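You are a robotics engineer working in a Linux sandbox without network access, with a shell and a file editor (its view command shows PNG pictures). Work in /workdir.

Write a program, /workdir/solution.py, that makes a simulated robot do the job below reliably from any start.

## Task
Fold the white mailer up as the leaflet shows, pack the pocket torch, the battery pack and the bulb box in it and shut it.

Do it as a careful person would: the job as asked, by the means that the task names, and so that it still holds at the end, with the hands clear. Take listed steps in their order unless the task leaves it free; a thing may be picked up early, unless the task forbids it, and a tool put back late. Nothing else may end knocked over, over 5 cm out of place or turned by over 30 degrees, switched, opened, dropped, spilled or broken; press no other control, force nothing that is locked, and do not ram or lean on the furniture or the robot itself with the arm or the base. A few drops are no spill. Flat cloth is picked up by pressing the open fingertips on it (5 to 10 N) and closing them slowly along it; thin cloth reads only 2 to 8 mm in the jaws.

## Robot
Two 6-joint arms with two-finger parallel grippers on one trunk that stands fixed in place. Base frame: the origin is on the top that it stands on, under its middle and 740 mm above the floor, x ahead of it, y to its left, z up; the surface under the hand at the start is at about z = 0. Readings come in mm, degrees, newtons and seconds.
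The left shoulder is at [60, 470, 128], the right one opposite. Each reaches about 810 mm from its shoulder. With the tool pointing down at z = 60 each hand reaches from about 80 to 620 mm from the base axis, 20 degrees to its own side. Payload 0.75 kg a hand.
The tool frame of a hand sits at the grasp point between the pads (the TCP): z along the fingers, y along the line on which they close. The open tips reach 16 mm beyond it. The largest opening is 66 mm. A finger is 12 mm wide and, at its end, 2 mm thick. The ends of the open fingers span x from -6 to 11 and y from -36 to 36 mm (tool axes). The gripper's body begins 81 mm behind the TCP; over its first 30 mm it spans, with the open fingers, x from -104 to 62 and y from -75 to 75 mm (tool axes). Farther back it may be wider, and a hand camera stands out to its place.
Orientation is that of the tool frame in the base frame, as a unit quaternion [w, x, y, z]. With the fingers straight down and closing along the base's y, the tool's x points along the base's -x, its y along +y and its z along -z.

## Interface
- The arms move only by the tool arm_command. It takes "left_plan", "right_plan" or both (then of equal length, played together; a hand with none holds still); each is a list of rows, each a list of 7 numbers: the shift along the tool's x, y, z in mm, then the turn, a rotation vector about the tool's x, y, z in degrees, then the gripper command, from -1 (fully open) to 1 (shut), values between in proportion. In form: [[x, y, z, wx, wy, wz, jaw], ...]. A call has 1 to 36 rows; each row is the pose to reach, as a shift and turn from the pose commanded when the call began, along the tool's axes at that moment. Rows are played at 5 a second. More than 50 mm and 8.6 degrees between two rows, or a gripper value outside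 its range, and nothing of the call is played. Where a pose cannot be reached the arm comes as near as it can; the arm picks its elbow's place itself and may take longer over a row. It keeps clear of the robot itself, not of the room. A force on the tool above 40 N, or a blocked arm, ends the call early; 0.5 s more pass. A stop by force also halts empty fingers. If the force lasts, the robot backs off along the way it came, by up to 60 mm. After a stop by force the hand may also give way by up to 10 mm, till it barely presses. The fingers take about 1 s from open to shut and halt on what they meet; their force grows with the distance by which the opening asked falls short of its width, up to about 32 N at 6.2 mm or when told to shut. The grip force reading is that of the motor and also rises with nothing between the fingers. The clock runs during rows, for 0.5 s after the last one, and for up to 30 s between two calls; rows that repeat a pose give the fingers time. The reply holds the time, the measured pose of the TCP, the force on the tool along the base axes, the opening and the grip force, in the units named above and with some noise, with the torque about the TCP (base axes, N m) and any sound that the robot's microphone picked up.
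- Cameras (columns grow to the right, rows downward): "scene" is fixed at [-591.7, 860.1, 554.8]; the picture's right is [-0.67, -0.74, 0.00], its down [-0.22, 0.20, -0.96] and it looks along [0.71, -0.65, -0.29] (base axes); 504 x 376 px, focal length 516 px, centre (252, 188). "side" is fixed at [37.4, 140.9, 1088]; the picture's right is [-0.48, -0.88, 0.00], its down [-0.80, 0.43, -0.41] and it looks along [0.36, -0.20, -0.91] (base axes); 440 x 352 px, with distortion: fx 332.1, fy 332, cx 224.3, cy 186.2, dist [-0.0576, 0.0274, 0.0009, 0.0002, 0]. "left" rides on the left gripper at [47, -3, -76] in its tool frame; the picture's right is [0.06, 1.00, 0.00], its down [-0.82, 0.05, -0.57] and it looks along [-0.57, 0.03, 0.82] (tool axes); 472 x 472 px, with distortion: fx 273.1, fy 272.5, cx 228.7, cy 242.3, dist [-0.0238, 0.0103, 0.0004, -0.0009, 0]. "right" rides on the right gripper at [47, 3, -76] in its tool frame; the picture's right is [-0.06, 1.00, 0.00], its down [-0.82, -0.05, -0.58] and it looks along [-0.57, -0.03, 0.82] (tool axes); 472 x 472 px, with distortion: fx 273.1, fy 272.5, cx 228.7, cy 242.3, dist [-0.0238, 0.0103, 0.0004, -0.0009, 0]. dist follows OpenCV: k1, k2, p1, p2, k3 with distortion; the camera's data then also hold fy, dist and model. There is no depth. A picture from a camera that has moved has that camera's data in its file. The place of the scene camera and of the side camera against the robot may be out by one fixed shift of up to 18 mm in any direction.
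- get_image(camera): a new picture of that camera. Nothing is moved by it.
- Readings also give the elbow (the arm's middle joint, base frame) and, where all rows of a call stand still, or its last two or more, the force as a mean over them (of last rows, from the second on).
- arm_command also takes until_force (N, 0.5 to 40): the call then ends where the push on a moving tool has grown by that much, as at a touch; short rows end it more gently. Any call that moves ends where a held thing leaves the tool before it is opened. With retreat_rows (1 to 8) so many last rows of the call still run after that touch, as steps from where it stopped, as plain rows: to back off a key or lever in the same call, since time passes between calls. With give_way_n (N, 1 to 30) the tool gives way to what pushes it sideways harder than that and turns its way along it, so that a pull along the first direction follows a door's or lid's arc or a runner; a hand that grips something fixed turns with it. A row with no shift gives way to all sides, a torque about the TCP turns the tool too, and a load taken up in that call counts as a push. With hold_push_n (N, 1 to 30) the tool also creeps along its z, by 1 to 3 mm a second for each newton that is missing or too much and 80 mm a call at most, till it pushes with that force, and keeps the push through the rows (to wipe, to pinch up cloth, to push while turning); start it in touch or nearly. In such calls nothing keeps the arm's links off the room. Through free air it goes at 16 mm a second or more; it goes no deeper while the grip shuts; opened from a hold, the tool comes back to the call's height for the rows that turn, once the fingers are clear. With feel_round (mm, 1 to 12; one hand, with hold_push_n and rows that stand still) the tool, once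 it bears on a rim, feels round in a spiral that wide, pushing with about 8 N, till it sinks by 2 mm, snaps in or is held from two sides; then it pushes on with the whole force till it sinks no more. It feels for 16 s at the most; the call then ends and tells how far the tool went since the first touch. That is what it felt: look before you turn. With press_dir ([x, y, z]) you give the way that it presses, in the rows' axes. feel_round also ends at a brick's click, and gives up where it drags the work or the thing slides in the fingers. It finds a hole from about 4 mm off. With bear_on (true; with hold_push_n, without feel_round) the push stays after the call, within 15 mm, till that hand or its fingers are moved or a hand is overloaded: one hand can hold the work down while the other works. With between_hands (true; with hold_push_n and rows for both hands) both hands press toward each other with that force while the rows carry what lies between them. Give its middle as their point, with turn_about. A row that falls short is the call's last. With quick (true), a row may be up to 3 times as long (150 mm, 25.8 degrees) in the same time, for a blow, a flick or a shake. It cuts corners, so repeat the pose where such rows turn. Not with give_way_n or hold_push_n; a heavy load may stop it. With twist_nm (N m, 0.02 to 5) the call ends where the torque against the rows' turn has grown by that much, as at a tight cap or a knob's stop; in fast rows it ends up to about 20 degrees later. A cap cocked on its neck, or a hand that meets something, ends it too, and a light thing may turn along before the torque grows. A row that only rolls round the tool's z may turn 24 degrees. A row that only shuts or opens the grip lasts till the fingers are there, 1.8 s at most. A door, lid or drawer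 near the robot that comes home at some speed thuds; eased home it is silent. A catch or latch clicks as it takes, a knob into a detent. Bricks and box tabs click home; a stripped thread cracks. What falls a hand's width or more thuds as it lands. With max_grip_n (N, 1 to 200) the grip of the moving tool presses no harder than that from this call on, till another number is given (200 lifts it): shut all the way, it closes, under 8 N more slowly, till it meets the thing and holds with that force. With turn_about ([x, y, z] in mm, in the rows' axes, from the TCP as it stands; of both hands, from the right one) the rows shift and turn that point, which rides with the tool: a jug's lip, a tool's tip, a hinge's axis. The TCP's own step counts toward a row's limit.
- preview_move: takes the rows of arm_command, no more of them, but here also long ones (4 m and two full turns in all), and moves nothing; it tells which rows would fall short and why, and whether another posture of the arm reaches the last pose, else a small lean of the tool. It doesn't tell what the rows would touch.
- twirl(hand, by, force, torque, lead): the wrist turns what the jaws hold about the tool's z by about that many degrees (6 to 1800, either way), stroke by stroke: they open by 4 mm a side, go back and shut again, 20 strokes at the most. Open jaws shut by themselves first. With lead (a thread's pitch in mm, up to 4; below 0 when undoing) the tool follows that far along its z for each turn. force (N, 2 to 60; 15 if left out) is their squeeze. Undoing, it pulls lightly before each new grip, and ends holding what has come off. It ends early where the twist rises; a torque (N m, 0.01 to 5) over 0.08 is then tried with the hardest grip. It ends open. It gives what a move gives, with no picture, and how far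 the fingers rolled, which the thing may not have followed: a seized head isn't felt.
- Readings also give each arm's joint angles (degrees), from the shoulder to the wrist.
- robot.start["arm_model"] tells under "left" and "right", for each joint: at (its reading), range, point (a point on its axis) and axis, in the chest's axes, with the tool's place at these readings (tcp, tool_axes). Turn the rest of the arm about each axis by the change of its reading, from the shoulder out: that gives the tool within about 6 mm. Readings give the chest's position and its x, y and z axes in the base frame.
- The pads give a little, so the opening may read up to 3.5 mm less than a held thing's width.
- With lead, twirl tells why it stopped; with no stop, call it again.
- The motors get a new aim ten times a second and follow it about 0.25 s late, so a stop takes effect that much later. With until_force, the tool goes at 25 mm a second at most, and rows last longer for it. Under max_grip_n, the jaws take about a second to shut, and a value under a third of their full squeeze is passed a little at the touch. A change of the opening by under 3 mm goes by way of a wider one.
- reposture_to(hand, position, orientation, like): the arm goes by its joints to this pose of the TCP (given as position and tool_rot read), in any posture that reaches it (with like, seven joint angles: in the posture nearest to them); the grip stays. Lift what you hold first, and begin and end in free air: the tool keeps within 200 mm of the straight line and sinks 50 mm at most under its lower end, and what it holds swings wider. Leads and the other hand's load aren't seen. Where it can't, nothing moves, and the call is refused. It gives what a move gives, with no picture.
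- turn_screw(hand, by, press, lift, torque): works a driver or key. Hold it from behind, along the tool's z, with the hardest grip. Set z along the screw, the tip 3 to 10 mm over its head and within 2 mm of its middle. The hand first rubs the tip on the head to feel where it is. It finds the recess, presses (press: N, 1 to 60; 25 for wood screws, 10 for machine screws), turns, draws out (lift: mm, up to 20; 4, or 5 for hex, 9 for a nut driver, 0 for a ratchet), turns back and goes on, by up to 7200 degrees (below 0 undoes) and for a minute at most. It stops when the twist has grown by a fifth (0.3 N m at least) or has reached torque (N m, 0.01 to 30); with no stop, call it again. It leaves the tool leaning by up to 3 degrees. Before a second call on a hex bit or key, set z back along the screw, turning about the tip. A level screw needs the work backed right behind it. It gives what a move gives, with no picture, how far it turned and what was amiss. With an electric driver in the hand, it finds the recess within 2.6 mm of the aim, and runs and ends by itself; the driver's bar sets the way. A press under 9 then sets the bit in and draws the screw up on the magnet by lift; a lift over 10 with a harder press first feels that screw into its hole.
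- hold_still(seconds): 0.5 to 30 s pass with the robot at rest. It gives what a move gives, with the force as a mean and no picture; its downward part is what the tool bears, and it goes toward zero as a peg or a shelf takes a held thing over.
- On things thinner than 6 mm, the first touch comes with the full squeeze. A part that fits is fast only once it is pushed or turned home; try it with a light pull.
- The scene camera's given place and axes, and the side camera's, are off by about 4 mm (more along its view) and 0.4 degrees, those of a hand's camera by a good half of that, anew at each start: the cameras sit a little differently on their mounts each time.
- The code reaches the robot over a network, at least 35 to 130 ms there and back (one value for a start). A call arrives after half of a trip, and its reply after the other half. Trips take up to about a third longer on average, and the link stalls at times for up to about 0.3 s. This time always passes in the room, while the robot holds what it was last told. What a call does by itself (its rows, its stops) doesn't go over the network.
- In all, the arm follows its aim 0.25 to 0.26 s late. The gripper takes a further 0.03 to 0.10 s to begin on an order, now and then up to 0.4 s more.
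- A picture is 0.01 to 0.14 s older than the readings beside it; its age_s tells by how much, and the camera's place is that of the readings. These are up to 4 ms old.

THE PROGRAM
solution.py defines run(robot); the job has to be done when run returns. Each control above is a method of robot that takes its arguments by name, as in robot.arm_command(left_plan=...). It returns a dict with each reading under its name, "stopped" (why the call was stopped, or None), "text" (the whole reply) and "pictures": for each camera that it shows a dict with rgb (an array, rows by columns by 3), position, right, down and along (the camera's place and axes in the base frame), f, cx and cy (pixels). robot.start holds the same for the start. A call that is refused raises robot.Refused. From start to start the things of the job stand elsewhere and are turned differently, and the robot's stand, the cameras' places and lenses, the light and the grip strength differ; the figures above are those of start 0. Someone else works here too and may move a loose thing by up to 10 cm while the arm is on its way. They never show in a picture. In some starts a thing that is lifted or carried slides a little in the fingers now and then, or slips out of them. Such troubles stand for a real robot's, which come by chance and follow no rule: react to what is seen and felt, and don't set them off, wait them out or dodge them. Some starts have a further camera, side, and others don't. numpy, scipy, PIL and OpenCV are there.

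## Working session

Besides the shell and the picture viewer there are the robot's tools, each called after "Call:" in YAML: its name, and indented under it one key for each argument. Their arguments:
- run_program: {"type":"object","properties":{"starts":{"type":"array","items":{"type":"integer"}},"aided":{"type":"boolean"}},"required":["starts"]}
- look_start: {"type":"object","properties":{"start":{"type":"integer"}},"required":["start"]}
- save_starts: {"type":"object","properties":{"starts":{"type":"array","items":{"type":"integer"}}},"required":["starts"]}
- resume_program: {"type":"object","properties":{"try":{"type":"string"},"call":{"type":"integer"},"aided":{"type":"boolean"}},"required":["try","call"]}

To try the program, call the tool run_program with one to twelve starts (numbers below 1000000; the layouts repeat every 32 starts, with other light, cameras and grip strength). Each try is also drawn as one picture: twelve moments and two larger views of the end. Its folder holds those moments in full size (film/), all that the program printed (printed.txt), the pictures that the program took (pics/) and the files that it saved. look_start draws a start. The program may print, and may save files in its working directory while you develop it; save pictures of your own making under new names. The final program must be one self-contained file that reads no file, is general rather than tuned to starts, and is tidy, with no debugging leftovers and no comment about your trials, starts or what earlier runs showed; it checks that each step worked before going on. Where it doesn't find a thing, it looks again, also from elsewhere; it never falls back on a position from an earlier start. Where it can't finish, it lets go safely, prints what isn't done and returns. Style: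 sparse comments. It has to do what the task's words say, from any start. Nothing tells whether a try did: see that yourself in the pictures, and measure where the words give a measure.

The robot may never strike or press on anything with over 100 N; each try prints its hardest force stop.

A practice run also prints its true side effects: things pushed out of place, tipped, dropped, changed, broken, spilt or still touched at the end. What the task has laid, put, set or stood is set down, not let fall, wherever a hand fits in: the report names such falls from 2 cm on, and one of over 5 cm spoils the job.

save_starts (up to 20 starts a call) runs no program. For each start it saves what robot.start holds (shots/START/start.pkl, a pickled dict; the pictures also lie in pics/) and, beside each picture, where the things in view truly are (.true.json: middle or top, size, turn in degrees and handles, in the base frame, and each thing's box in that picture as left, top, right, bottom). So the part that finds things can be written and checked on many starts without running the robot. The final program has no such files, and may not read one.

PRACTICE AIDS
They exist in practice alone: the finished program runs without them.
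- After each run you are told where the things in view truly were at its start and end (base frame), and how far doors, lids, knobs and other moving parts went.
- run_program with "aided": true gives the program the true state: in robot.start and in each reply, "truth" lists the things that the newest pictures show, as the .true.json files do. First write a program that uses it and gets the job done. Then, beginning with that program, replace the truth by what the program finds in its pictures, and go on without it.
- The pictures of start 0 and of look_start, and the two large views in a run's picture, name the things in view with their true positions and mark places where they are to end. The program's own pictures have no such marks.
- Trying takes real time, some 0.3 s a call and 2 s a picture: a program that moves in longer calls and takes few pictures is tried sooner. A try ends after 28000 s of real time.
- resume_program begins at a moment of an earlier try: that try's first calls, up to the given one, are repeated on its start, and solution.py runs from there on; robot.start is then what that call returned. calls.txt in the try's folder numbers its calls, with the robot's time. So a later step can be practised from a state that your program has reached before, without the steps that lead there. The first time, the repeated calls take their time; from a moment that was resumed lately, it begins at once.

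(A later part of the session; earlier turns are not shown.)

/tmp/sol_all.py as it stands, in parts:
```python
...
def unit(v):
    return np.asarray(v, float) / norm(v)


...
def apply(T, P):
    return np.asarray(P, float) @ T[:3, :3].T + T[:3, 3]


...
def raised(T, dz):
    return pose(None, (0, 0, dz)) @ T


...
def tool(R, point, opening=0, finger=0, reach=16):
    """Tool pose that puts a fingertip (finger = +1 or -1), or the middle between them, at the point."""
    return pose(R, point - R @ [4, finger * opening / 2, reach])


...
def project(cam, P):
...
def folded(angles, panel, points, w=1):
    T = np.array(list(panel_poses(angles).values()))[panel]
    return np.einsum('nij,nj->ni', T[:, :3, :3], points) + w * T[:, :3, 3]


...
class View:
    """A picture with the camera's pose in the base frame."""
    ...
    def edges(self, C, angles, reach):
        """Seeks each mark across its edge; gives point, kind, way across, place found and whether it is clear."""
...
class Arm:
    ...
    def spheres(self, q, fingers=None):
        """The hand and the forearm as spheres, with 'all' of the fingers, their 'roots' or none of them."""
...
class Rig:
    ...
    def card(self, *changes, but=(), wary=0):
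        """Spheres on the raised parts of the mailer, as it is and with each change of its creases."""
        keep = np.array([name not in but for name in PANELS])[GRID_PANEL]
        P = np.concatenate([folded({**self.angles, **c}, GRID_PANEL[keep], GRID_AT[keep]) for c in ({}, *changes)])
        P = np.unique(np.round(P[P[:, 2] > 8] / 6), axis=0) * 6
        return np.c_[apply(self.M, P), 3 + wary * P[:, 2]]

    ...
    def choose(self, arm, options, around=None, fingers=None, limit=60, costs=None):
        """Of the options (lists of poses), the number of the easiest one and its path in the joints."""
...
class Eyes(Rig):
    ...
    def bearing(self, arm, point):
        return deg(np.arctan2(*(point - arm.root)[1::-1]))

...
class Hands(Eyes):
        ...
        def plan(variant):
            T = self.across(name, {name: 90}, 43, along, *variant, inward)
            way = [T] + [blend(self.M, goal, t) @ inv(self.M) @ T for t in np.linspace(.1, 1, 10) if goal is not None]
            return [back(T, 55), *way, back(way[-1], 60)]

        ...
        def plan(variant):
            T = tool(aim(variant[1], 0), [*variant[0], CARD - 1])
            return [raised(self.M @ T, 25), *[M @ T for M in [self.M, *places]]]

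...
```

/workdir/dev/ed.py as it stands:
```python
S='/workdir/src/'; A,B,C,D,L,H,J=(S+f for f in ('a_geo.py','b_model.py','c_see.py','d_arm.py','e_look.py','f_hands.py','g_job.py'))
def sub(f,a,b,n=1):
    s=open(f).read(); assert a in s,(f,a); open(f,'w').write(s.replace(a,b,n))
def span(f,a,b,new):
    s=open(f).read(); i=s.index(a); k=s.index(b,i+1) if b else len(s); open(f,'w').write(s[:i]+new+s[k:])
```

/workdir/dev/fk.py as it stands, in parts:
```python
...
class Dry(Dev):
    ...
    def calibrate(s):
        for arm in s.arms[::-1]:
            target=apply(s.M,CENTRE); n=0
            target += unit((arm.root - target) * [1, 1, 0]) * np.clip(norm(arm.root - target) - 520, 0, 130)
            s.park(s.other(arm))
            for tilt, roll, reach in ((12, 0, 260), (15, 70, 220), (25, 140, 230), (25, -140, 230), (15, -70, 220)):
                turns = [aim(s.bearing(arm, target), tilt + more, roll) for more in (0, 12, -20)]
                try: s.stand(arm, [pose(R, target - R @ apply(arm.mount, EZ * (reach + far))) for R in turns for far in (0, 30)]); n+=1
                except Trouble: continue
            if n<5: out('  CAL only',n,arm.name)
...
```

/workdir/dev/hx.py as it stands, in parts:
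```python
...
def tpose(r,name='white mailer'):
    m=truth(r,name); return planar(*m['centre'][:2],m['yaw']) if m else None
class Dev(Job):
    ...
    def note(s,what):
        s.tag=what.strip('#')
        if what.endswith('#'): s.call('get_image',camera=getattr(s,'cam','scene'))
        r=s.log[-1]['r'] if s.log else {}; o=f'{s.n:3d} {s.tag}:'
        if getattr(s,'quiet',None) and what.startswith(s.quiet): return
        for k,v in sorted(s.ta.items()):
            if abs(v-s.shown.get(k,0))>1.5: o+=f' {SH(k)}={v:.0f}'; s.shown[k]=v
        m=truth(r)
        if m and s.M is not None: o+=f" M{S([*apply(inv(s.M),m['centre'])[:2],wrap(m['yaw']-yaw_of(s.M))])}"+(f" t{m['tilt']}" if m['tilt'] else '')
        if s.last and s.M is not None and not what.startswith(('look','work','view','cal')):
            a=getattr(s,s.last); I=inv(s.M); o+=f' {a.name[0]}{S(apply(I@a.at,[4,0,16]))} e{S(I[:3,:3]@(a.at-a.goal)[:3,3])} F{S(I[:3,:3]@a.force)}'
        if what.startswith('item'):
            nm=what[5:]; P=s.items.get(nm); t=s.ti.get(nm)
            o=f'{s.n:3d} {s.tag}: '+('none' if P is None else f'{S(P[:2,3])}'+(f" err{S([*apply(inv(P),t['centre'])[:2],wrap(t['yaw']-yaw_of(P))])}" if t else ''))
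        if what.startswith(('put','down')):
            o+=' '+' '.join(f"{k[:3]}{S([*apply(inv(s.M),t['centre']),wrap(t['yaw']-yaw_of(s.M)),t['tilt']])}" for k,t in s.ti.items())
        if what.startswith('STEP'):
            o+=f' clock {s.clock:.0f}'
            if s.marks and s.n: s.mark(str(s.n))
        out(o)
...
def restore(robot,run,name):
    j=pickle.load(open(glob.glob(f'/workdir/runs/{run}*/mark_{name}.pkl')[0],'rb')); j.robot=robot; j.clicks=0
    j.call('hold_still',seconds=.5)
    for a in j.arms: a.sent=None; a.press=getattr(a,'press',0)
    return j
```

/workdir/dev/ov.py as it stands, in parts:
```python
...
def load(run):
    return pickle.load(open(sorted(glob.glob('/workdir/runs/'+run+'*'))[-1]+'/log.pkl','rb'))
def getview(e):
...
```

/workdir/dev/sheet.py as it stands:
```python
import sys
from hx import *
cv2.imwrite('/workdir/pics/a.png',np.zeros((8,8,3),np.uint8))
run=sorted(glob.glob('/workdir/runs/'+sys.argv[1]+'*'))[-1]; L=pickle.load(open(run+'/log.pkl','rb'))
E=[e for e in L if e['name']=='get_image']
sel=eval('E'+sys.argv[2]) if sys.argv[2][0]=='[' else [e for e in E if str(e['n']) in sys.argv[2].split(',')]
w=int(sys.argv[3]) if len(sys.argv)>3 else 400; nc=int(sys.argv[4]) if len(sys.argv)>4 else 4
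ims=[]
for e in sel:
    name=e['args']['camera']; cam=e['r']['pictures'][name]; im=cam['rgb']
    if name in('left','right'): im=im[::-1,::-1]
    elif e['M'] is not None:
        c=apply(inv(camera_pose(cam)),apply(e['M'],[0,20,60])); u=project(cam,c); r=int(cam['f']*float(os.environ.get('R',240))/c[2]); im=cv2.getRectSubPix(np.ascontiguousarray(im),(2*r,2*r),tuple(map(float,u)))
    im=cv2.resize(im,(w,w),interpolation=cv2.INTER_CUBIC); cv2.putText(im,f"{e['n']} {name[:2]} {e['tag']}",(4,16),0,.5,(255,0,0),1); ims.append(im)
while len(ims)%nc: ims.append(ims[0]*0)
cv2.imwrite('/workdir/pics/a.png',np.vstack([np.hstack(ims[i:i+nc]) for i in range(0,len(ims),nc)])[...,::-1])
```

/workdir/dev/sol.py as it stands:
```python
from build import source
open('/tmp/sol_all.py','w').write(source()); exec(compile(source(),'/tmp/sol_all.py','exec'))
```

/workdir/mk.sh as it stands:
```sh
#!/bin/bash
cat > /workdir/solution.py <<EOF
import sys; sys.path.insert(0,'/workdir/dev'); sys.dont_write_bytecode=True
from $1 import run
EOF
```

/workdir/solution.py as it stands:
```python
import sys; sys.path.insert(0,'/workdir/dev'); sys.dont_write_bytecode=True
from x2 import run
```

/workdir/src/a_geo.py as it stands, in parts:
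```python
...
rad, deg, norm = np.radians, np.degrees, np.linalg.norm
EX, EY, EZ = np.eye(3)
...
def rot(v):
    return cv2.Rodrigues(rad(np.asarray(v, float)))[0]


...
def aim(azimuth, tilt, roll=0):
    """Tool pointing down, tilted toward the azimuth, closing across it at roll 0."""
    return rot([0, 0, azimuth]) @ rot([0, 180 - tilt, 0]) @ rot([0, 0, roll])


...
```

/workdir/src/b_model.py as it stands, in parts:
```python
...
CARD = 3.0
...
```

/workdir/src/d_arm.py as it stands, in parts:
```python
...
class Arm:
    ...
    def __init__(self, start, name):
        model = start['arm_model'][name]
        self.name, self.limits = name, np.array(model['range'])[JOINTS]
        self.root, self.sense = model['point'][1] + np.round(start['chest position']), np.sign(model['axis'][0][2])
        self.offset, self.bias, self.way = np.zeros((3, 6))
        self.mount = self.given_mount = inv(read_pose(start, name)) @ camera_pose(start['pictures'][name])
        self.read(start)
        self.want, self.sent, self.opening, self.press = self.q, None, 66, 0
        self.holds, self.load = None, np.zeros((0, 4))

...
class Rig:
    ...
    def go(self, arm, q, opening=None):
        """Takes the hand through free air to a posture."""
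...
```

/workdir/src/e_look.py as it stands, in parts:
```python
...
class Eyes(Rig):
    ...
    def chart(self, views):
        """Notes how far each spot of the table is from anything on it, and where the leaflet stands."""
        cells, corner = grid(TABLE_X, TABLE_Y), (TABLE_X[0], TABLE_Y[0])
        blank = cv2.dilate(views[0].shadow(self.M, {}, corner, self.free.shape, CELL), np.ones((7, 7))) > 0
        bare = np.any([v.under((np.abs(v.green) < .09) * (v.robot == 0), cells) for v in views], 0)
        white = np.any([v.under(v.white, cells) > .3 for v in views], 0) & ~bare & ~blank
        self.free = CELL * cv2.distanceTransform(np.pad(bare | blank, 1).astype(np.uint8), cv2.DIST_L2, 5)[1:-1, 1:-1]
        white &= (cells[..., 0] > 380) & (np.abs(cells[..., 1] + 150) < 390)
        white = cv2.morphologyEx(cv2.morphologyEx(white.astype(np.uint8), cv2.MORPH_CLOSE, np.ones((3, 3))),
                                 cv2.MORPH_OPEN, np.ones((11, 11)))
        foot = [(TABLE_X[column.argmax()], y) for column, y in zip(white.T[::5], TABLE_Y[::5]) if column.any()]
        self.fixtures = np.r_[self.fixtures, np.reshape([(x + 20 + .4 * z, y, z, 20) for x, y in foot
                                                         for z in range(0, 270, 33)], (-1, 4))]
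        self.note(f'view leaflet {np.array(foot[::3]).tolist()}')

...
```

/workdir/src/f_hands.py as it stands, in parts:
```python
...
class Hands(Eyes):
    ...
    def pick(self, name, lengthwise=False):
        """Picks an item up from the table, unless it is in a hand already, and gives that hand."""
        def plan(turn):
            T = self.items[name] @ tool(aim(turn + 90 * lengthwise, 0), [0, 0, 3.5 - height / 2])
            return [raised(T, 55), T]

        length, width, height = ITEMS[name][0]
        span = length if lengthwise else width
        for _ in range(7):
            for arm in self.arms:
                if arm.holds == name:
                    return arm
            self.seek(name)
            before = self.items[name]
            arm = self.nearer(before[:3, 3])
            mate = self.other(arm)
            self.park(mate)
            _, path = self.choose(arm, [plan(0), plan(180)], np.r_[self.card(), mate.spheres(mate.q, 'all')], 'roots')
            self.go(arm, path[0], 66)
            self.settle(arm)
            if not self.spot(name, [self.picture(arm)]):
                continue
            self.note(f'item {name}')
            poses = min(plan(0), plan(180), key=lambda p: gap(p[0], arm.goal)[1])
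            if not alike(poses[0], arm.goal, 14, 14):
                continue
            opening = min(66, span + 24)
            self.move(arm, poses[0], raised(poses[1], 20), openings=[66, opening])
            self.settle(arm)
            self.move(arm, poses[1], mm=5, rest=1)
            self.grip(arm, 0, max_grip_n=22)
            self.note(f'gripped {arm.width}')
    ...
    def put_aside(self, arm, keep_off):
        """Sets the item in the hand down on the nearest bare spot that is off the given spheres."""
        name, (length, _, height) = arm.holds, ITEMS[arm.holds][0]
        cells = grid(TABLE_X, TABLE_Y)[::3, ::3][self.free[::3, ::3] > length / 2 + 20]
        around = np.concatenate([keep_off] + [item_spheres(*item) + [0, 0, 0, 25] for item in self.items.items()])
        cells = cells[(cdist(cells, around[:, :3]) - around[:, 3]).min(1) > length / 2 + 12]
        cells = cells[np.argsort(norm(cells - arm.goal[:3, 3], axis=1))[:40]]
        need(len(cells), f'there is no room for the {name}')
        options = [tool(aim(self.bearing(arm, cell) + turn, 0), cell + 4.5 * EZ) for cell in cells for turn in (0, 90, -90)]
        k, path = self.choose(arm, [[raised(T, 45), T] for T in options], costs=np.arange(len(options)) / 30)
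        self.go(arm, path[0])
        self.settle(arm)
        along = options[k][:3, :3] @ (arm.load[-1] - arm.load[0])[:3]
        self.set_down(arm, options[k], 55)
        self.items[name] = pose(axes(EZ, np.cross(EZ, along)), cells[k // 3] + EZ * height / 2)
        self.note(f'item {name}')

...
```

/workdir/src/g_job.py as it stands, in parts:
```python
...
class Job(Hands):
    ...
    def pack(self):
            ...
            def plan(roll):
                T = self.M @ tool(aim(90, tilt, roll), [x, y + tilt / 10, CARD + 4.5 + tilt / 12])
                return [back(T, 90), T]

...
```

```bash
cd /workdir/dev; export OMP_NUM_THREADS=1 OPENBLAS_NUM_THREADS=1; M='look,over,front done,raised,dwelt,back done,ear,prised,rim,rolled,turn,side done,shut ,wing,tuck,seized,carried,gripped,down,put,STEP the,STEP sh,STEP fi'
WHY=40 TOP=4 python3 fk.py '[8,9,30]' "$M" | cut -c1-200; grep -B12 -A3 "cost 46\|cost 42" /tmp/d0.txt /tmp/d1.txt | grep "work" | cut -c1-80 | tail -32;  grep -A30 "cost 46\|cost 42" /tmp/d0.txt /tmp/d1.txt | grep start
```

```text
 22 view leaflet [[640, -510], [580, -435], [570, -360], [555, -285], [545, -210], [535, -135], [595, -60]]:
 22 item pocket torch: (437,149)
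 22 item battery pack: (192,-331)
 22 item bulb box: (438,-428)
 22 STEP laying the blank ready: r(-107,-281,296) e(0,0,0) F(0,0,0) clock 36
      0 the right hand cannot reach [ 194. -334.   74.] q(45,-24,144,-180,-60,-79)
      0 the right hand cannot reach [ 194. -334.   74.] q(45,-24,144,0,60,101)
      1 the right hand cannot reach [ 190. -328.   74.] q(48,-24,144,-180,-59,104)
      1 the right hand cannot reach [ 190. -328.   74.] q(48,-24,144,0,59,-76)
At laying the blank ready: the right hand has no way to work at [ 194. -334.   20.]
 23 TROUBLE the right hand has no way to work at [ 194. -334.   20.]: r(-107,-281,296) e(0,0,0) F(0,0,0)
start 8 time 36 calls 23 cpu 0
      3 fast 0 room 9 q5 117 clear -14 at 0/3 sph5 -14 vs (-101,-166,90) q(-148,-78,162,-13,117,148)
      0 the right hand cannot reach [ 110. -368.  113.] q(66,-59,154,-1,73,6)
      0 the right hand cannot reach [ 110. -368.  113.] q(66,-59,154,179,-73,-174)
      1 the right hand cannot reach [  98. -387.  134.] q(70,-66,151,-2,83,9)
      0 the right hand cannot reach [  88. -263.   96.] q(89,-33,147,-9,53,103)
      0 the right hand cannot reach [  88. -263.   96.] q(89,-33,147,171,-53,-77)
      1 the right hand cannot reach [  69. -265.  118.] q(96,-35,144,-10,59,110)
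      1 the right hand cannot reach [  69. -265.  118.] q(96,-35,144,170,-59,-70)
  CAL only 3 right
   close 14 left -3 STEP finding the things
 21 view leaflet [[560, -360], [500, -285], [480, -210], [465, -135], [450, -60], [560, 15], [580, 90], [385, 165]]:
 21 item pocket torch: (318,93)
 21 item battery pack: (334,-423)
 21 item bulb box: (426,-396)
 21 STEP laying the blank ready: r(167,-75,297) e(0,0,0) F(0,0,2) clock 34
 24 item pocket torch: (318,93)
      10 fast 4 room 18 q5 81 clear -23 at 3/4 sph8 -23 vs (277,529,231) q(29,50,41,0,88,90)
      13 fast 5 room 14 q5 85 clear -23 at 0/4 sph8 -23 vs (290,530,264) q(28,56,30,0,94,90)
      7 fast 4 room 24 q5 76 clear -24 at 0/4 sph7 -24 vs (290,530,264) q(28,44,53,0,83,90)
      6 fast 4 room 23 q5 77 clear -25 at 0/4 sph7 -25 vs (290,530,264) q(29,45,51,0,84,0)
At laying the blank ready: the left hand has no way to work at [528. 203.  20.]
 29 TROUBLE the left hand has no way to work at [528. 203.  20.]: l(107,417,48) e(0,0,0) F(0,0,0)
start 9 time 43 calls 29 cpu 1
 21 view leaflet [[655, -460], [550, -385], [550, -310], [555, -235], [555, -160], [560, -85], [620, -10], [385, 90]]:
 21 item pocket torch: (428,126)
 21 item battery pack: (427,-380)
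 21 item bulb box: (498,-505)
 21 STEP laying the blank ready: r(217,72,296) e(0,0,0) F(0,1,0) clock 34
      1 fast 3 room 33 q5 68 clear -34 at 2/5 sph2 -34 vs (-247,283,165) q(44,33,71,0,76,-71)
      0 fast 3 room 34 q5 67 clear -39 at 2/5 sph0 -39 vs (-271,287,165) q(43,33,72,0,76,108)
      0 the left hand cannot reach [430. 130.  74.] q(43,33,72,-180,-76,-72)
      1 the left hand cannot reach [426. 122.  74.] q(44,33,71,-180,-76,109)
At laying the blank ready: the left hand has no way to work at [430. 130.  20.]
 22 TROUBLE the left hand has no way to work at [430. 130.  20.]: r(217,72,296) e(0,0,0) F(0,1,0)
start 30 time 34 calls 22 cpu 0
/tmp/d0.txt- 38 work 3 cost 1:
/tmp/d0.txt- 48 work -1 cost 2:
/tmp/d0.txt- 58 work [20 90  0] cost 13:
/tmp/d0.txt- 58 work hold (15, 38, -90) 40 0 cost 4:
/tmp/d0.txt- 80 work 1 cost 2:
/tmp/d0.txt- 90 work [  0 -90   0] cost 4:
/tmp/d0.txt- 90 work hold (170, 0, 180) 30 180 cost 4:
/tmp/d0.txt-101 work [-15 -90   0] cost 14:
/tmp/d0.txt-118 work [-30   1] cost 8:
/tmp/d0.txt-129 work [  0 -90   0] cost 17:
/tmp/d0.txt:137 work [ 0 90  0] cost 46:
/tmp/d0.txt:   close 139 left -1 work [ 0 90  0] cost 46
/tmp/d0.txt-153 work [30  1] cost 2:
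/tmp/d0.txt-160 work [ 0 90  0] cost 18:
/tmp/d0.txt-168 work [10 90  0] cost 14:
/tmp/d0.txt-233 work [  0 -90   0] cost 26:
/tmp/d0.txt-257 work [30  1] cost 1:
/tmp/d0.txt-278 work 90 cost 28:
/tmp/d0.txt-293 work [15  1] cost 2:
/tmp/d0.txt-311 work 180 cost 16:
/tmp/d0.txt-330 work 180 cost 23:
/tmp/d0.txt-345 work [30  1] cost 1:
/tmp/d0.txt-356 work [ 0 90 15] cost 7:
/tmp/d0.txt:375 work [-30   1] cost 42:
/tmp/d0.txt-385 work [40  1] cost 18:
/tmp/d0.txt-404 work [  0 -90 -15] cost 8:
/tmp/d0.txt-426 work [  0 -90  30] cost 4:
/tmp/d0.txt-start 10 time 751 calls 460 cpu 16
```

```bash
cd /workdir; python3 - <<'E'
import sys; sys.path.insert(0,'dev')
from ed import *
sub(L,"np.clip(norm(arm.root - target) - 520, 0, 130)","np.interp(norm(arm.root - target), (300, 420, 520, 650), (-120, 0, 0, 130))")
sub(L,"        target += unit((arm.root - target) * [1, 1, 0]) * np.interp(norm(arm.root - target), (300, 420, 520, 650), (-120, 0, 0, 130))","        toward = arm.root - target\n        target += unit(toward * [1, 1, 0]) * np.interp(norm(toward), (320, 420, 520, 650), (-100, 0, 0, 130))")
sub(L,"for more in (0, 12, -20)]","for more in (0, 12, -20, -35)]")
sub('/workdir/dev/fk.py',"np.clip(norm(arm.root - target) - 520, 0, 130)","np.interp(norm(arm.root - target), (320, 420, 520, 650), (-100, 0, 0, 130))")
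sub('/workdir/dev/fk.py',"(0, 12, -20)]","(0, 12, -20, -35)]")
sub(L,"""        foot = [""","""        patch = cv2.connectedComponents(white)[1]
        white = patch == 1 + np.bincount(patch.ravel(), minlength=2)[1:].argmax()
        foot = [""")
span(H,"        def plan(turn):\n            T = self.items","        length, width, height","""        def plan(turn, lean):
            T = self.items[name] @ tool(aim(turn + 90 * lengthwise, 0) @ rot(EY * lean), [0, 0, 3.5 - height / 2])
            return [raised(T, 55), T]

""")
sub(H,"""            _, path = self.choose(arm, [plan(0), plan(180)], np.r_[self.card(), mate.spheres(mate.q, 'all')], 'roots')
            self.go(""","""            turns, leans = (0, 180) * 3, np.repeat((0, 12, 24), 2)
            k, path = self.choose(arm, list(map(plan, turns, leans)), np.r_[self.card(), mate.spheres(mate.q, 'all')],
                                  'roots', costs=leans)
            arm.lean = leans[k]
            self.go(""")
sub(H,"min(plan(0), plan(180), key","min(plan(0, arm.lean), plan(180, arm.lean), key")
sub(H,"""        options = [tool(aim(self.bearing(arm, cell) + turn, 0), cell + 4.5 * EZ) for cell in cells for turn in (0, 90, -90)]
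""","""        options = [tool(aim(self.bearing(arm, cell) + turn, 0) @ rot(EY * arm.lean), cell + 4.5 * EZ)
                   for cell in cells for turn in (0, 90, -90)]
""")
sub(J,"tool(aim(90, tilt, roll), [x, y + tilt / 10, CARD + 4.5 + tilt / 12])","tool(aim(90, tilt, roll) @ rot(EY * arm.lean), [x, y + tilt / 10, CARD + 4.5 + tilt / 12])")
sub(D,"self.holds, self.load = None, np.zeros((0, 4))","self.holds, self.load, self.lean = None, np.zeros((0, 4)), 0")
E
cd /workdir/dev; export OMP_NUM_THREADS=1 OPENBLAS_NUM_THREADS=1; M='look,over,front done,raised,dwelt,back done,ear,prised,rim,rolled,turn,side done,shut ,wing,tuck,seized,carried,gripped,down,put,STEP the,STEP sh,STEP fi'
(WHY=36 TOP=2 python3 fk.py '[8,9,30]' "$M" >/tmp/d0.txt & WHY=36 TOP=2 python3 fk.py '[10,12,17]' "$M" > /tmp/d1.txt; wait); cat /tmp/d0.txt /tmp/d1.txt | awk '/work/&&/cost/{c=$0; sub(/.*cost /,"",c); if (c+0<35) next} {print}' | cut -c1-150
```

```text
 22 view leaflet [[640, -510], [580, -435], [570, -360], [555, -285], [545, -210], [535, -135], [595, -60]]:
 22 item pocket torch: (437,149)
 22 item battery pack: (192,-331)
 22 item bulb box: (438,-428)
 22 STEP laying the blank ready: r(-107,-281,296) e(0,0,0) F(0,0,0) clock 36
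 25 item battery pack: (192,-331)
 35 item battery pack: (240,-395)
 43 slid: r(0,54,2) e(0,0,0) F(0,0,0)
246 STEP packing: l(85,-20,105) e(0,0,0) F(-1,0,1) clock 450
268 item pocket torch: (437,149)
299 item battery pack: (240,-395)
318 item bulb box: (438,-428)
The mailer is folded, packed and shut.
start 8 time 731 calls 450 cpu 19
      0 fast 0 room 35 q5 65 clear -3 at 0/3 sph16 -3 vs (-202,297,300) q(89,35,66,-2,65,79)
      1 fast 0 room 38 q5 67 clear -13 at 0/3 sph7 -13 vs (-202,297,300) q(91,32,66,-3,67,81)
   close 15 left -3 STEP finding the things
 22 view leaflet [[560, -360], [500, -285], [480, -210], [465, -135], [450, -60], [560, 15], [580, 90]]:
 22 item pocket torch: (318,93)
 22 item battery pack: (334,-423)
 22 item bulb box: (426,-396)
 22 STEP laying the blank ready: r(167,-75,297) e(0,0,0) F(0,0,2) clock 36
 24 item pocket torch: (318,93)
 34 item pocket torch: (525,205)
 44 slid: r(0,54,2) e(0,0,0) F(0,0,2)
248 STEP packing: l(85,-20,105) e(0,0,0) F(0,0,0) clock 454
270 item pocket torch: (525,205)
301 item battery pack: (334,-423)
320 item bulb box: (426,-396)
The mailer is folded, packed and shut.
start 9 time 736 calls 452 cpu 17
 21 view leaflet [[655, -460], [550, -385], [550, -310], [555, -235], [555, -160], [560, -85], [620, -10]]:
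 21 item pocket torch: (428,126)
 21 item battery pack: (427,-380)
 21 item bulb box: (498,-505)
 21 STEP laying the blank ready: r(217,72,296) e(0,0,0) F(0,1,0) clock 34
 23 item pocket torch: (428,126)
 33 item pocket torch: (525,175)
 43 slid: r(0,54,2) e(0,0,0) F(1,0,0)
248 STEP packing: l(85,-20,105) e(0,0,0) F(0,-1,1) clock 456
270 item pocket torch: (525,175)
301 item battery pack: (427,-380)
321 item bulb box: (498,-505)
The mailer is folded, packed and shut.
start 30 time 739 calls 453 cpu 15
 21 view leaflet [[595, -360], [600, -285], [600, -210], [605, -135], [610, -60], [615, 15]]:
 21 item pocket torch: (350,129)
 21 item battery pack: (421,-399)
 21 item bulb box: (429,-521)
 21 STEP laying the blank ready: r(174,-139,297) e(0,0,0) F(0,-1,0) clock 34
 23 item pocket torch: (350,129)
 33 item pocket torch: (540,205)
 42 slid: r(0,54,2) e(0,0,0) F(0,0,0)
246 STEP packing: l(85,-20,105) e(0,0,0) F(1,1,-1) clock 449
268 item pocket torch: (540,205)
299 item battery pack: (421,-399)
318 item bulb box: (429,-521)
The mailer is folded, packed and shut.
start 10 time 729 calls 449 cpu 17
 20 view leaflet [[640, -510], [605, -435], [605, -360], [610, -285], [615, -210], [615, -135]]:
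 20 item pocket torch: (327,112)
 20 item battery pack: (484,-382)
 20 item bulb box: (424,-448)
 20 STEP laying the blank ready: r(-141,-48,296) e(0,0,0) F(0,0,0) clock 32
 22 item pocket torch: (327,112)
 32 item pocket torch: (390,205)
 43 slid: r(0,54,2) e(0,0,0) F(0,0,0)
248 STEP packing: l(85,-20,105) e(0,0,0) F(0,0,0) clock 456
270 item pocket torch: (390,205)
301 item battery pack: (484,-382)
319 item bulb box: (424,-448)
The mailer is folded, packed and shut.
start 12 time 735 calls 451 cpu 18
      0 fast 0 room 34 q5 66 clear -7 at 0/3 sph16 -7 vs (227,280,300) q(90,36,62,-2,66,79)
      1 fast 0 room 36 q5 69 clear -18 at 0/3 sph16 -18 vs (227,280,300) q(92,34,63,-3,69,81)
  CAL only 4 left
 19 view leaflet [[650, -410], [525, -335], [520, -260], [520, -185], [515, -110], [510, -35], [510, 40]]:
 19 item pocket torch: (275,24)
 19 item battery pack: (374,-396)
 19 item bulb box: (372,-492)
 19 STEP laying the blank ready: r(-96,-132,296) e(0,0,0) F(-1,0,0) clock 30
 21 item pocket torch: (275,24)
 31 item pocket torch: (465,145)
 35 item battery pack: (374,-396)
 45 item battery pack: (420,-335)
 54 slid: r(0,54,2) e(0,0,0) F(0,0,0)
259 STEP packing: l(85,-20,105) e(0,0,0) F(0,0,0) clock 469
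281 item pocket torch: (465,145)
312 item battery pack: (420,-335)
330 item bulb box: (372,-492)
The mailer is folded, packed and shut.
start 17 time 749 calls 462 cpu 15
```

```bash
cd /workdir; ./mk.sh full
```

```text
(no output)
```

Call:
run_program:
  starts: [0,1,12]
  aided: true

```text
start 0: the program ran to its end; ended at 93 s after 74 calls; force stops 0; side effects: none; picture: runs/043_start0/film.png
truly, at the start (base frame, mm): white mailer middle [230.0, -233.0, 2.0], turned -92.0 degrees; pocket torch middle [424.0, 51.0, 9.0], turned 81.0 degrees; white mailer inside top [234.0, -233.0, 3.0], turned -92.0 degrees; battery pack middle [329.0, -509.0, 8.0], turned -26.0 degrees; bulb box middle [358.0, -428.0, 8.0], turned 8.0 degrees; lens disc middle [408.0, 435.0, 9.0], turned -90.0 degrees; reflector cup middle [328.0, 435.0, 12.0], turned -90.0 degrees; driver block middle [503.0, 440.0, 13.0], turned -90.0 degrees; lens disc middle [408.0, 360.0, 9.0], turned -90.0 degrees; alloy thumb nut middle [483.0, 380.0, 9.0], turned 90.0 degrees; reflector cup middle [328.0, 360.0, 12.0], turned -90.0 degrees; lamp module middle [258.0, 435.0, 8.0], turned -90.0 degrees; lamp module middle [258.0, 360.0, 8.0], turned -90.0 degrees; lens disc middle [408.0, 285.0, 9.0], turned -90.0 degrees; alloy thumb nut middle [533.0, 335.0, 9.0], turned 90.0 degrees; reflector cup middle [328.0, 285.0, 12.0], turned -90.0 degrees
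truly, at the end (base frame, mm): white mailer middle [230.0, -233.0, 2.0], turned -92.0 degrees; pocket torch middle [424.0, 51.0, 9.0], turned 81.0 degrees; white mailer inside top [234.0, -233.0, 3.0], turned -92.0 degrees; battery pack middle [329.0, -509.0, 8.0], turned -26.0 degrees; bulb box middle [358.0, -428.0, 8.0], turned 8.0 degrees; white mailer right back ear middle [307.0, -344.0, 2.0], turned to 0.0 degrees (shut 90.0, open 0.0); white mailer right lid wing middle [392.0, -340.0, 2.0], turned to 0.0 degrees (shut 90.0, open 0.0); white mailer right outer wall middle [224.0, -352.0, 2.0], turned to -0.0 degrees (shut 90.0, open 0.0); white mailer right wall top middle [223.0, -387.0, 2.0], turned to 0.0 degrees (shut 90.0, open 0.0); white mailer right inner wall middle [221.0, -421.0, 2.0], turned to 0.0 degrees (shut 90.0, open 0.0); white mailer back wall middle [314.0, -236.0, 2.0], turned to -0.0 degrees (shut 90.0, open 0.0); white mailer lid middle [396.0, -240.0, 2.0], turned to -0.0 degrees (shut 90.0, open 0.0); lens disc middle [408.0, 435.0, 9.0], turned -90.0 degrees; reflector cup middle [328.0, 435.0, 12.0], turned -90.0 degrees; white mailer tuck flap middle [475.0, -243.0, 2.0], turned to -0.0 degrees (shut 90.0, open 0.0); driver block middle [503.0, 440.0, 13.0], turned -90.0 degrees
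truly, parts that move: white mailer back wall turns from 90 (shut) to 0 (open) degrees: -0 at the start, -0 to -0 on the way, -0 at the end; white mailer right back ear turns from 90 (shut) to 0 (open) degrees: 0 at the start, 0 to 0 on the way, 0 at the end; white mailer right outer wall turns from 90 (shut) to 0 (open) degrees: -0 at the start, -0 to -0 on the way, -0 at the end; white mailer front wall turns from 90 (shut) to 0 (open) degrees: 0 at the start, 0 to 0 on the way, 0 at the end; white mailer lid turns from 90 (shut) to 0 (open) degrees: -0 at the start, -0 to -0 on the way, -0 at the end; white mailer left back ear turns from 90 (shut) to 0 (open) degrees: 0 at the start, 0 to 0 on the way, 0 at the end; white mailer right wall top turns from 90 (shut) to 0 (open) degrees: 0 at the start, 0 to 0 on the way, 0 at the end; white mailer left outer wall turns from 90 (shut) to 0 (open) degrees: -0 at the start, -0 to -0 on the way, -0 at the end
At finding the things: the right camera does not make out the blank
At finding the things: the right camera does not make out the blank
At finding the things: the right camera does not make out the blank
At finding the things: the right camera does not make out the blank
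Not done: finding the things, laying the blank ready, the front wall, the back wall, the left ears, the right ears, the right wall, the left wall, packing, the left wing, the tuck flap, the right wing, shutting

start 1: the program ran to its end; ended at 168 s after 123 calls; force stops 0; side effects: none; picture: runs/043_start1/film.png
truly, at the start (base frame, mm): white mailer middle [307.0, -158.0, 2.0], turned 167.0 degrees; pocket torch middle [307.0, 119.0, 9.0], turned 59.0 degrees; white mailer inside top [306.0, -162.0, 3.0], turned 167.0 degrees; battery pack middle [308.0, -503.0, 8.0], turned 27.0 degrees; bulb box middle [391.0, -470.0, 8.0], turned 40.0 degrees; lens disc middle [408.0, 435.0, 9.0], turned -90.0 degrees; reflector cup middle [328.0, 435.0, 12.0], turned -90.0 degrees; driver block middle [503.0, 440.0, 13.0], turned -90.0 degrees; lens disc middle [408.0, 360.0, 9.0], turned -90.0 degrees; alloy thumb nut middle [483.0, 380.0, 9.0], turned 90.0 degrees; reflector cup middle [328.0, 360.0, 12.0], turned -90.0 degrees; white mailer left lid wing middle [366.0, -343.0, 2.0], turned to 0.0 degrees (shut 90.0, open 0.0); white mailer tuck flap middle [250.0, -396.0, 2.0], turned to -0.0 degrees (shut 90.0, open 0.0); white mailer lid middle [268.0, -320.0, 2.0], turned to -0.0 degrees (shut 90.0, open 0.0); lens disc middle [408.0, 285.0, 9.0], turned -90.0 degrees; alloy thumb nut middle [533.0, 335.0, 9.0], turned 90.0 degrees
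truly, at the end (base frame, mm): white mailer middle [307.0, -158.0, 2.0], turned 167.0 degrees; pocket torch middle [307.0, 119.0, 9.0], turned 59.0 degrees; white mailer inside top [306.0, -162.0, 3.0], turned 167.0 degrees; battery pack middle [308.0, -503.0, 8.0], turned 27.0 degrees; bulb box middle [391.0, -470.0, 8.0], turned 40.0 degrees; reflector cup middle [328.0, 360.0, 12.0], turned -90.0 degrees; reflector cup middle [328.0, 435.0, 12.0], turned -90.0 degrees; lens disc middle [408.0, 360.0, 9.0], turned -90.0 degrees; lens disc middle [408.0, 435.0, 9.0], turned -90.0 degrees; lamp module middle [258.0, 360.0, 8.0], turned -90.0 degrees; lamp module middle [258.0, 435.0, 8.0], turned -90.0 degrees; reflector cup middle [328.0, 285.0, 12.0], turned -90.0 degrees; lens disc middle [408.0, 285.0, 9.0], turned -90.0 degrees; lamp module middle [258.0, 285.0, 8.0], turned -90.0 degrees; alloy thumb nut middle [483.0, 380.0, 9.0], turned 90.0 degrees; driver block middle [503.0, 440.0, 13.0], turned -90.0 degrees
truly, parts that move: white mailer left lid wing turns from 90 (shut) to 0 (open) degrees: 0 at the start, 0 to 0 on the way, 0 at the end; white mailer tuck flap turns from 90 (shut) to 0 (open) degrees: -0 at the start, -0 to -0 on the way, -0 at the end; white mailer lid turns from 90 (shut) to 0 (open) degrees: -0 at the start, -0 to -0 on the way, -0 at the end; white mailer back wall turns from 90 (shut) to 0 (open) degrees: -0 at the start, -0 to -0 on the way, -0 at the end; white mailer left back ear turns from 90 (shut) to 0 (open) degrees: 0 at the start, 0 to 0 on the way, 0 at the end; white mailer right back ear turns from 90 (shut) to 0 (open) degrees: 0 at the start, 0 to 0 on the way, 0 at the end; white mailer right lid wing turns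 from 90 (shut) to 0 (open) degrees: 0 at the start, 0 to 0 on the way, 0 at the end; white mailer right outer wall turns from 90 (shut) to 0 (open) degrees: -0 at the start, -0 to -0 on the way, -0 at the end
At finding the things: the left camera does not make out the blank
At finding the things: the left camera does not make out the blank
At finding the things: the left camera does not make out the blank
At finding the things: the left camera does not make out the blank
Not done: finding the things, laying the blank ready, the front wall, the back wall, the left ears, the right ears, the right wall, the left wall, packing, the left wing, the tuck flap, the right wing, shutting

start 12: the program ran to its end; ended at 87 s after 73 calls; force stops 0; side effects: none; picture: runs/043_start12/film.png
truly, at the start (base frame, mm): white mailer middle [260.0, -274.0, 2.0], turned 102.0 degrees; pocket torch middle [327.0, 112.0, 9.0], turned 44.0 degrees; white mailer inside top [256.0, -275.0, 3.0], turned 102.0 degrees; battery pack middle [484.0, -382.0, 8.0], turned 121.0 degrees; bulb box middle [424.0, -448.0, 8.0], turned 13.0 degrees; lens disc middle [408.0, 435.0, 9.0], turned -90.0 degrees; reflector cup middle [328.0, 435.0, 12.0], turned -90.0 degrees; white mailer left outer wall middle [285.0, -392.0, 2.0], turned to -0.0 degrees (shut 90.0, open 0.0); driver block middle [503.0, 440.0, 13.0], turned -90.0 degrees; white mailer left front ear middle [363.0, -362.0, 2.0], turned to -0.0 degrees (shut 90.0, open 0.0); white mailer left wall top middle [293.0, -426.0, 2.0], turned to 0.0 degrees (shut 90.0, open 0.0); lens disc middle [408.0, 360.0, 9.0], turned -90.0 degrees; alloy thumb nut middle [483.0, 380.0, 9.0], turned 90.0 degrees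; white mailer left inner wall middle [300.0, -459.0, 2.0], turned to 0.0 degrees (shut 90.0, open 0.0); reflector cup middle [328.0, 360.0, 12.0], turned -90.0 degrees; white mailer left back ear middle [202.0, -397.0, 2.0], turned to 0.0 degrees (shut 90.0, open 0.0)
truly, at the end (base frame, mm): white mailer middle [260.0, -274.0, 2.0], turned 102.0 degrees; pocket torch middle [327.0, 112.0, 9.0], turned 44.0 degrees; white mailer inside top [256.0, -275.0, 3.0], turned 102.0 degrees; battery pack middle [484.0, -382.0, 8.0], turned 121.0 degrees; bulb box middle [424.0, -448.0, 8.0], turned 13.0 degrees; white mailer left front ear middle [363.0, -362.0, 2.0], turned to -0.0 degrees (shut 90.0, open 0.0); white mailer left outer wall middle [285.0, -392.0, 2.0], turned to -0.0 degrees (shut 90.0, open 0.0); white mailer left wall top middle [293.0, -426.0, 2.0], turned to 0.0 degrees (shut 90.0, open 0.0); white mailer left inner wall middle [300.0, -459.0, 2.0], turned to 0.0 degrees (shut 90.0, open 0.0); white mailer front wall middle [342.0, -257.0, 2.0], turned to 0.0 degrees (shut 90.0, open 0.0); white mailer left back ear middle [202.0, -397.0, 2.0], turned to 0.0 degrees (shut 90.0, open 0.0); lens disc middle [408.0, 435.0, 9.0], turned -90.0 degrees; reflector cup middle [328.0, 435.0, 12.0], turned -90.0 degrees; driver block middle [503.0, 440.0, 13.0], turned -90.0 degrees; white mailer back wall middle [178.0, -292.0, 2.0], turned to -0.0 degrees (shut 90.0, open 0.0); lens disc middle [408.0, 360.0, 9.0], turned -90.0 degrees
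truly, parts that move: white mailer left outer wall turns from 90 (shut) to 0 (open) degrees: -0 at the start, -0 to -0 on the way, -0 at the end; white mailer left front ear turns from 90 (shut) to 0 (open) degrees: -0 at the start, -0 to -0 on the way, -0 at the end; white mailer left wall top turns from 90 (shut) to 0 (open) degrees: 0 at the start, 0 to 0 on the way, 0 at the end; white mailer left inner wall turns from 90 (shut) to 0 (open) degrees: 0 at the start, 0 to 0 on the way, 0 at the end; white mailer left back ear turns from 90 (shut) to 0 (open) degrees: 0 at the start, 0 to 0 on the way, 0 at the end; white mailer back wall turns from 90 (shut) to 0 (open) degrees: -0 at the start, -0 to -0 on the way, -0 at the end; white mailer right back ear turns from 90 (shut) to 0 (open) degrees: 0 at the start, 0 to 0 on the way, 0 at the end; white mailer right outer wall turns from 90 (shut) to 0 (open) degrees: -0 at the start, -0 to -0 on the way, -0 at the end
At finding the things: the right camera does not make out the blank
At finding the things: the right camera does not make out the blank
At finding the things: the right camera does not make out the blank
At finding the things: the right camera does not make out the blank
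Not done: finding the things, laying the blank ready, the front wall, the back wall, the left ears, the right ears, the right wall, the left wall, packing, the left wing, the tuck flap, the right wing, shutting
```

```bash
cd /workdir; ls runs | tail -3; for r in $(ls -d runs/* | tail -3); do echo == $r; grep "STEP\|TROUBLE\|!!\|Error" $r/dbg.txt | cut -c1-200; done
```

```text
043_start0
043_start1
043_start12
== runs/043_start0
  0 STEP finding the things: clock 0
 14 TROUBLE the right camera does not make out the blank: M(-22,1,-2) r(13,150,92) e(0,1,0) F(-5,6,0)
 19 STEP finding the things: M(-22,1,-2) r(13,153,145) e(1,0,-2) F(0,0,-3) clock 23
 33 TROUBLE the right camera does not make out the blank: M(-22,1,-2) r(14,150,92) e(1,0,0) F(-3,6,0)
 36 STEP finding the things: M(-22,1,-2) r(14,153,146) e(3,0,-1) F(1,-1,-3) clock 45
 50 TROUBLE the right camera does not make out the blank: M(-22,1,-2) r(14,150,91) e(0,0,0) F(-5,6,0)
 53 STEP finding the things: M(-22,1,-2) r(11,153,144) e(1,-1,-2) F(0,1,-3) clock 67
 67 TROUBLE the right camera does not make out the blank: M(-22,1,-2) r(14,151,92) e(1,1,0) F(-4,5,0)
== runs/043_start1
  0 STEP finding the things: clock 0
 25 TROUBLE the left camera does not make out the blank: M(-5,15,2) l(166,-46,77) e(1,1,-2) F(-4,8,-1)
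 29 STEP finding the things: M(-5,15,2) r(-92,222,225) e(1,0,0) F(1,0,-3) clock 39
 55 TROUBLE the left camera does not make out the blank: M(-5,-6,2) l(164,-49,78) e(1,0,-1) F(-5,9,0)
 59 STEP finding the things: M(-5,-6,2) r(-91,202,224) e(2,1,-1) F(1,-1,-3) clock 80
 85 TROUBLE the left camera does not make out the blank: M(-5,-6,2) l(164,-49,77) e(0,0,-2) F(-4,9,0)
 89 STEP finding the things: M(-5,-6,2) r(-92,202,226) e(0,0,0) F(0,0,-3) clock 122
115 TROUBLE the left camera does not make out the blank: M(-5,-6,2) l(164,-49,77) e(1,0,-1) F(-5,9,0)
== runs/043_start12
  0 STEP finding the things: clock 0
 14 TROUBLE the right camera does not make out the blank: M(24,-8,2) r(2,-73,95) e(1,0,1) F(3,-4,0)
 18 STEP finding the things: M(24,-8,2) r(11,-87,147) e(-1,1,0) F(-4,6,-1) clock 20
 32 TROUBLE the right camera does not make out the blank: M(24,-8,2) r(2,-73,95) e(0,0,0) F(4,-5,0)
 35 STEP finding the things: M(24,-8,2) r(12,-86,146) e(-1,1,0) F(-3,6,-1) clock 41
 49 TROUBLE the right camera does not make out the blank: M(24,-8,2) r(2,-73,95) e(0,-1,0) F(4,-6,-1)
 52 STEP finding the things: M(24,-8,2) r(13,-87,146) e(-1,1,-1) F(-4,6,-1) clock 62
 66 TROUBLE the right camera does not make out the blank: M(24,-8,2) r(2,-73,95) e(0,0,0) F(3,-5,0)
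```

```bash
cd /workdir; for r in runs/043*; do head -14 $r/dbg.txt | cut -c1-100; done; grep -n "def calibrat" -A32 bak/src_042/*.py | cut -d- -f3- | head -50; python3 dev/sheet.py 043_start0 '[:8]' 300 4
```

```text
  0 STEP finding the things: clock 0
  3 view found 0.76: M(-10,-21,3)
  5 view 540 0.72: M(-22,1,-2)
  7 view 348 0.75: M(-22,1,-2)
  9 view 573 0.64: M(-22,1,-2)
 11 view 503 0.67: M(-22,1,-2)
 13 view 385 0.53: M(-22,1,-2)
 14 TROUBLE the right camera does not make out the blank: M(-22,1,-2) r(13,150,92) e(0,1,0) F(-5,6,0
 19 STEP finding the things: M(-22,1,-2) r(13,153,145) e(1,0,-2) F(0,0,-3) clock 23
 22 view found 0.76: M(-10,-21,3)
 24 view 538 0.72: M(-22,1,-2)
 26 view 346 0.76: M(-22,1,-2)
 28 view 573 0.65: M(-22,1,-2)
 30 view 498 0.66: M(-22,1,-2)
  0 STEP finding the things: clock 0
  3 view found 0.70: M(56,-3,2)
  5 view 531 0.82: M(-5,15,2)
  7 view 530 0.71: M(-5,15,2)
  9 view 550 0.80: M(-5,15,2)
 11 view 619 0.82: M(-5,15,2)
 13 view 368 0.78: M(-5,15,2)
 16 view 682 0.63: M(-5,15,2)
 18 view 560 0.57: M(-5,15,2)
 20 view 320 0.79: M(-5,15,2)
 22 view 423 0.69: M(-5,15,2)
 24 view 583 0.67: M(-5,15,2)
 25 TROUBLE the left camera does not make out the blank: M(-5,15,2) l(166,-46,77) e(1,1,-2) F(-4,8,-
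 29 STEP finding the things: M(-5,15,2) r(-92,222,225) e(1,0,0) F(1,0,-3) clock 39
  0 STEP finding the things: clock 0
  3 view found 0.72: M(22,1,2)
  5 view 545 0.70: M(24,-8,2)
  7 view 419 0.72: M(24,-8,2)
  9 view 528 0.65: M(24,-8,2)
 11 view 287 0.00: M(24,-8,2)
 13 view 452 0.58: M(24,-8,2)
 14 TROUBLE the right camera does not make out the blank: M(24,-8,2) r(2,-73,95) e(1,0,1) F(3,-4,0)
 18 STEP finding the things: M(24,-8,2) r(11,-87,147) e(-1,1,0) F(-4,6,-1) clock 20
 21 view found 0.72: M(22,1,2)
 23 view 547 0.71: M(24,-8,2)
 25 view 411 0.70: M(24,-8,2)
 27 view 533 0.67: M(24,-8,2)
 29 view 284 0.00: M(24,-8,2)
bak/src_042/e_job.py:43:    def calibrate(self, arms):
        """Learns the joints' and cameras' errors from pictures of the flat blank."""
        self.places.append(self.M)
        for arm in arms:
            target = apply(self.M, CENTRE)
            target += unit((arm.root - target) * [1, 1, 0]) * np.clip(norm(arm.root - target) - 520, 0, 130)
            for tilt, roll, distance in ((12, 0, 260), (15, 70, 220), (25, 140, 230), (25, -140, 230), (15, -70, 220)):
                try:
                    self.stand(arm, [self.gaze(arm, aim(self.bearing(arm, target), tilt + more, roll), target, distance + far)
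                                     for more in (0, 12, -20) for far in (0, 30)], 66)
                except Trouble:
                    continue
                view = self.picture(arm)
                fit = Fit(view, self.M, self.angles, slide=(.01,) * 3, camera=(30, 6), reaches=(40, 30, 20, 14, 8, 5, 3, 3))
                self.note(f'view {fit.matched} {fit.share:.2f}')
                if fit.matched > 90 and fit.share > .6:
                    covariance = 4 * fit.covariance[3:, 3:] + np.diag(np.repeat([.4, .1], 3) ** 2)
                    self.shots.append((view, fit.camera, np.linalg.inv(np.linalg.cholesky(covariance)), len(self.places) - 1))
            self.park(arm)
        views = [[s[0] for s in self.shots if s[0].arm is arm] for arm in self.arms]
        shifts = [camera_shift(v, arm.given_mount) if v else np.zeros(3) for arm, v in zip(self.arms, views)]
        spread = np.r_[np.tile([1, .6, .6, 2, 1.2, 3, .5, .5, .5, .25, .25, .25], 2), np.tile([20, 20, 6], len(self.places))]

        def adopt(x):
            v = x * spread
            for arm, shift, own in zip(self.arms, shifts, v[:24].reshape(2, 12)):
                arm.offset, arm.mount = own[:6], pose(None, shift + own[6:9]) @ arm.given_mount @ pose(rot(own[9:]))
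            return [M @ planar(*d) for M, d in zip(self.places, v[24:].reshape(-1, 3))]

        def errors(x):
            places = adopt(x)
            return np.concatenate([W @ delta(C, inv(places[k]) @ w.arm.true_pose(w.q) @ w.arm.mount)
                                   for w, C, W, k in self.shots] + [x])
```

View /workdir/pics/a.png

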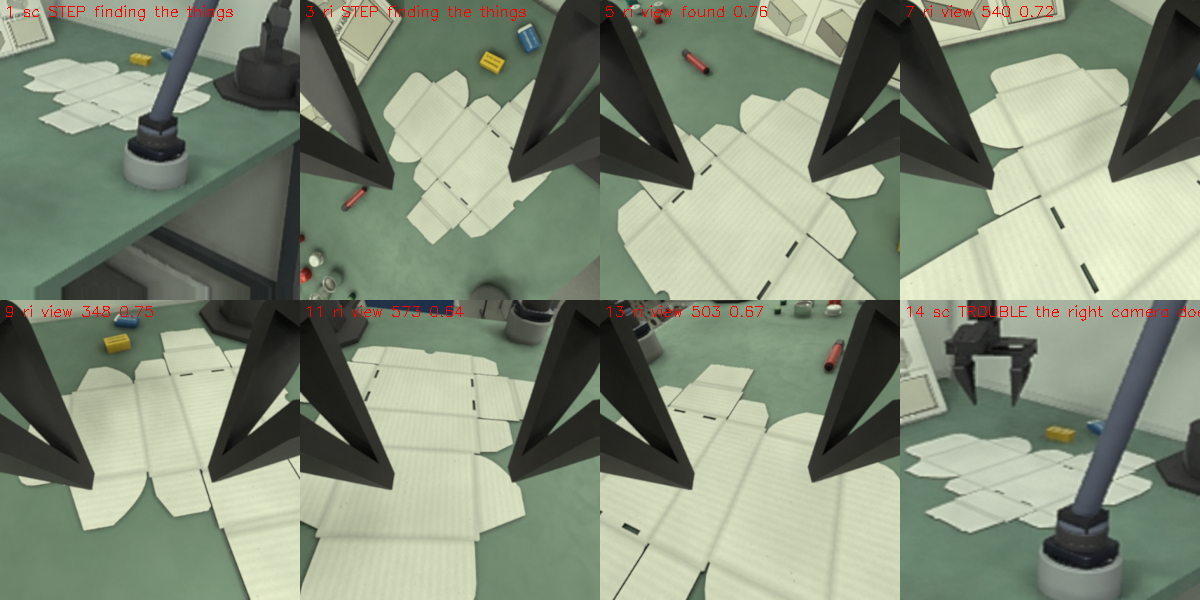

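```bash
cd /workdir; cat > dev/vw.py <<'E'
from hx import *
def load(run): return pickle.load(open(sorted(glob.glob('/workdir/runs/'+run+'*'))[-1]+'/log.pkl','rb'))
def view(e):
    h=e['args']['camera']; cam=e['r']['pictures'][h]; a=e['arms'][h]
    return View(cam,a['T']@a['X'])
def wrist(L): return [e for e in L if e['name']=='get_image' and e['args']['camera'] in('left','right')]
def marks(v,f,z=2):
    i,kind,n,target,clear=v.edges(f.camera,f.angles,3); uv=project(v.cam,apply(inv(f.camera),folded(f.angles,EDGE_PANEL[i],EDGE_AT[i])))
    ok=clear&(np.abs((uv*n).sum(1)-target)<1.6); im=cv2.resize(v.cam['rgb'],None,fx=z,fy=z)
    for p,k,o in zip(uv,kind,ok):
        if o or k: cv2.circle(im,tuple(int(x) for x in (p+.5)*z),1,[(0,0,255),(0,200,0),(0,255,255)][k] if o else [0,(255,0,0),(255,0,255)][k],-1)
    return im[::-1,::-1].copy(),[(int((ok&(kind==k)).sum()),int((kind==k).sum())) for k in range(3)]
def show(ims,nc=2,w=None):
    if w: ims=[cv2.resize(i,(w,w),interpolation=cv2.INTER_AREA) for i in ims]
    while len(ims)%nc: ims.append(ims[0]*0)
    cv2.imwrite('/workdir/pics/a.png',np.vstack([np.hstack(ims[i:i+nc]) for i in range(0,len(ims),nc)])[...,::-1])
E
cat > /tmp/t4.py <<'E'
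import sys; sys.path.insert(0,'/workdir/dev')
from vw import *
ims=[]
for run,ns in (('043_start0',(5,13)),('043_start12',(11,13)),('043_start1/',(16,18))):
    L=load(run)
    for e in wrist(L):
        if e['n'] in ns:
            v=view(e); M=tpose(e['r']); f=Fit(v,M,{},slide=(.01,)*3,camera=(30,6),reaches=WIDE+(3,)); im,c=marks(v,f); print(run,e['n'],c,round(f.bare,2),np.median(v.green[v.table>.5]) if (v.table>.5).any() else None); ims.append(im)
show(ims,3,520)
E
python3 /tmp/t4.py
```

```text
043_start0 5 [(333, 333), (207, 287), (0, 0)] 0.0 0.0031971433758736234
043_start0 13 [(252, 253), (133, 218), (0, 35)] 0.0 -0.0004355394840240001
043_start12 11 [(287, 415), (0, 372), (0, 68)] 0.0 0.016658169627189745
043_start12 13 [(288, 288), (164, 243), (0, 41)] 0.0 -0.003995654582977237Traceback (most recent call last):
  File "/tmp/t4.py", line 5, in <module>
    L=load(run)
  File "/workdir/dev/vw.py", line 2, in load
    def load(run): return pickle.load(open(sorted(glob.glob('/workdir/runs/'+run+'*'))[-1]+'/log.pkl','rb'))
                                      ~~~~^^^^^^^^^^^^^^^^^^^^^^^^^^^^^^^^^^^^^^^^^^^^^^^^^^^^^^^^^^^^^^^^^
NotADirectoryError: [Errno 20] Not a directory: '/workdir/runs/043_start1/solution.py/log.pkl'
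```

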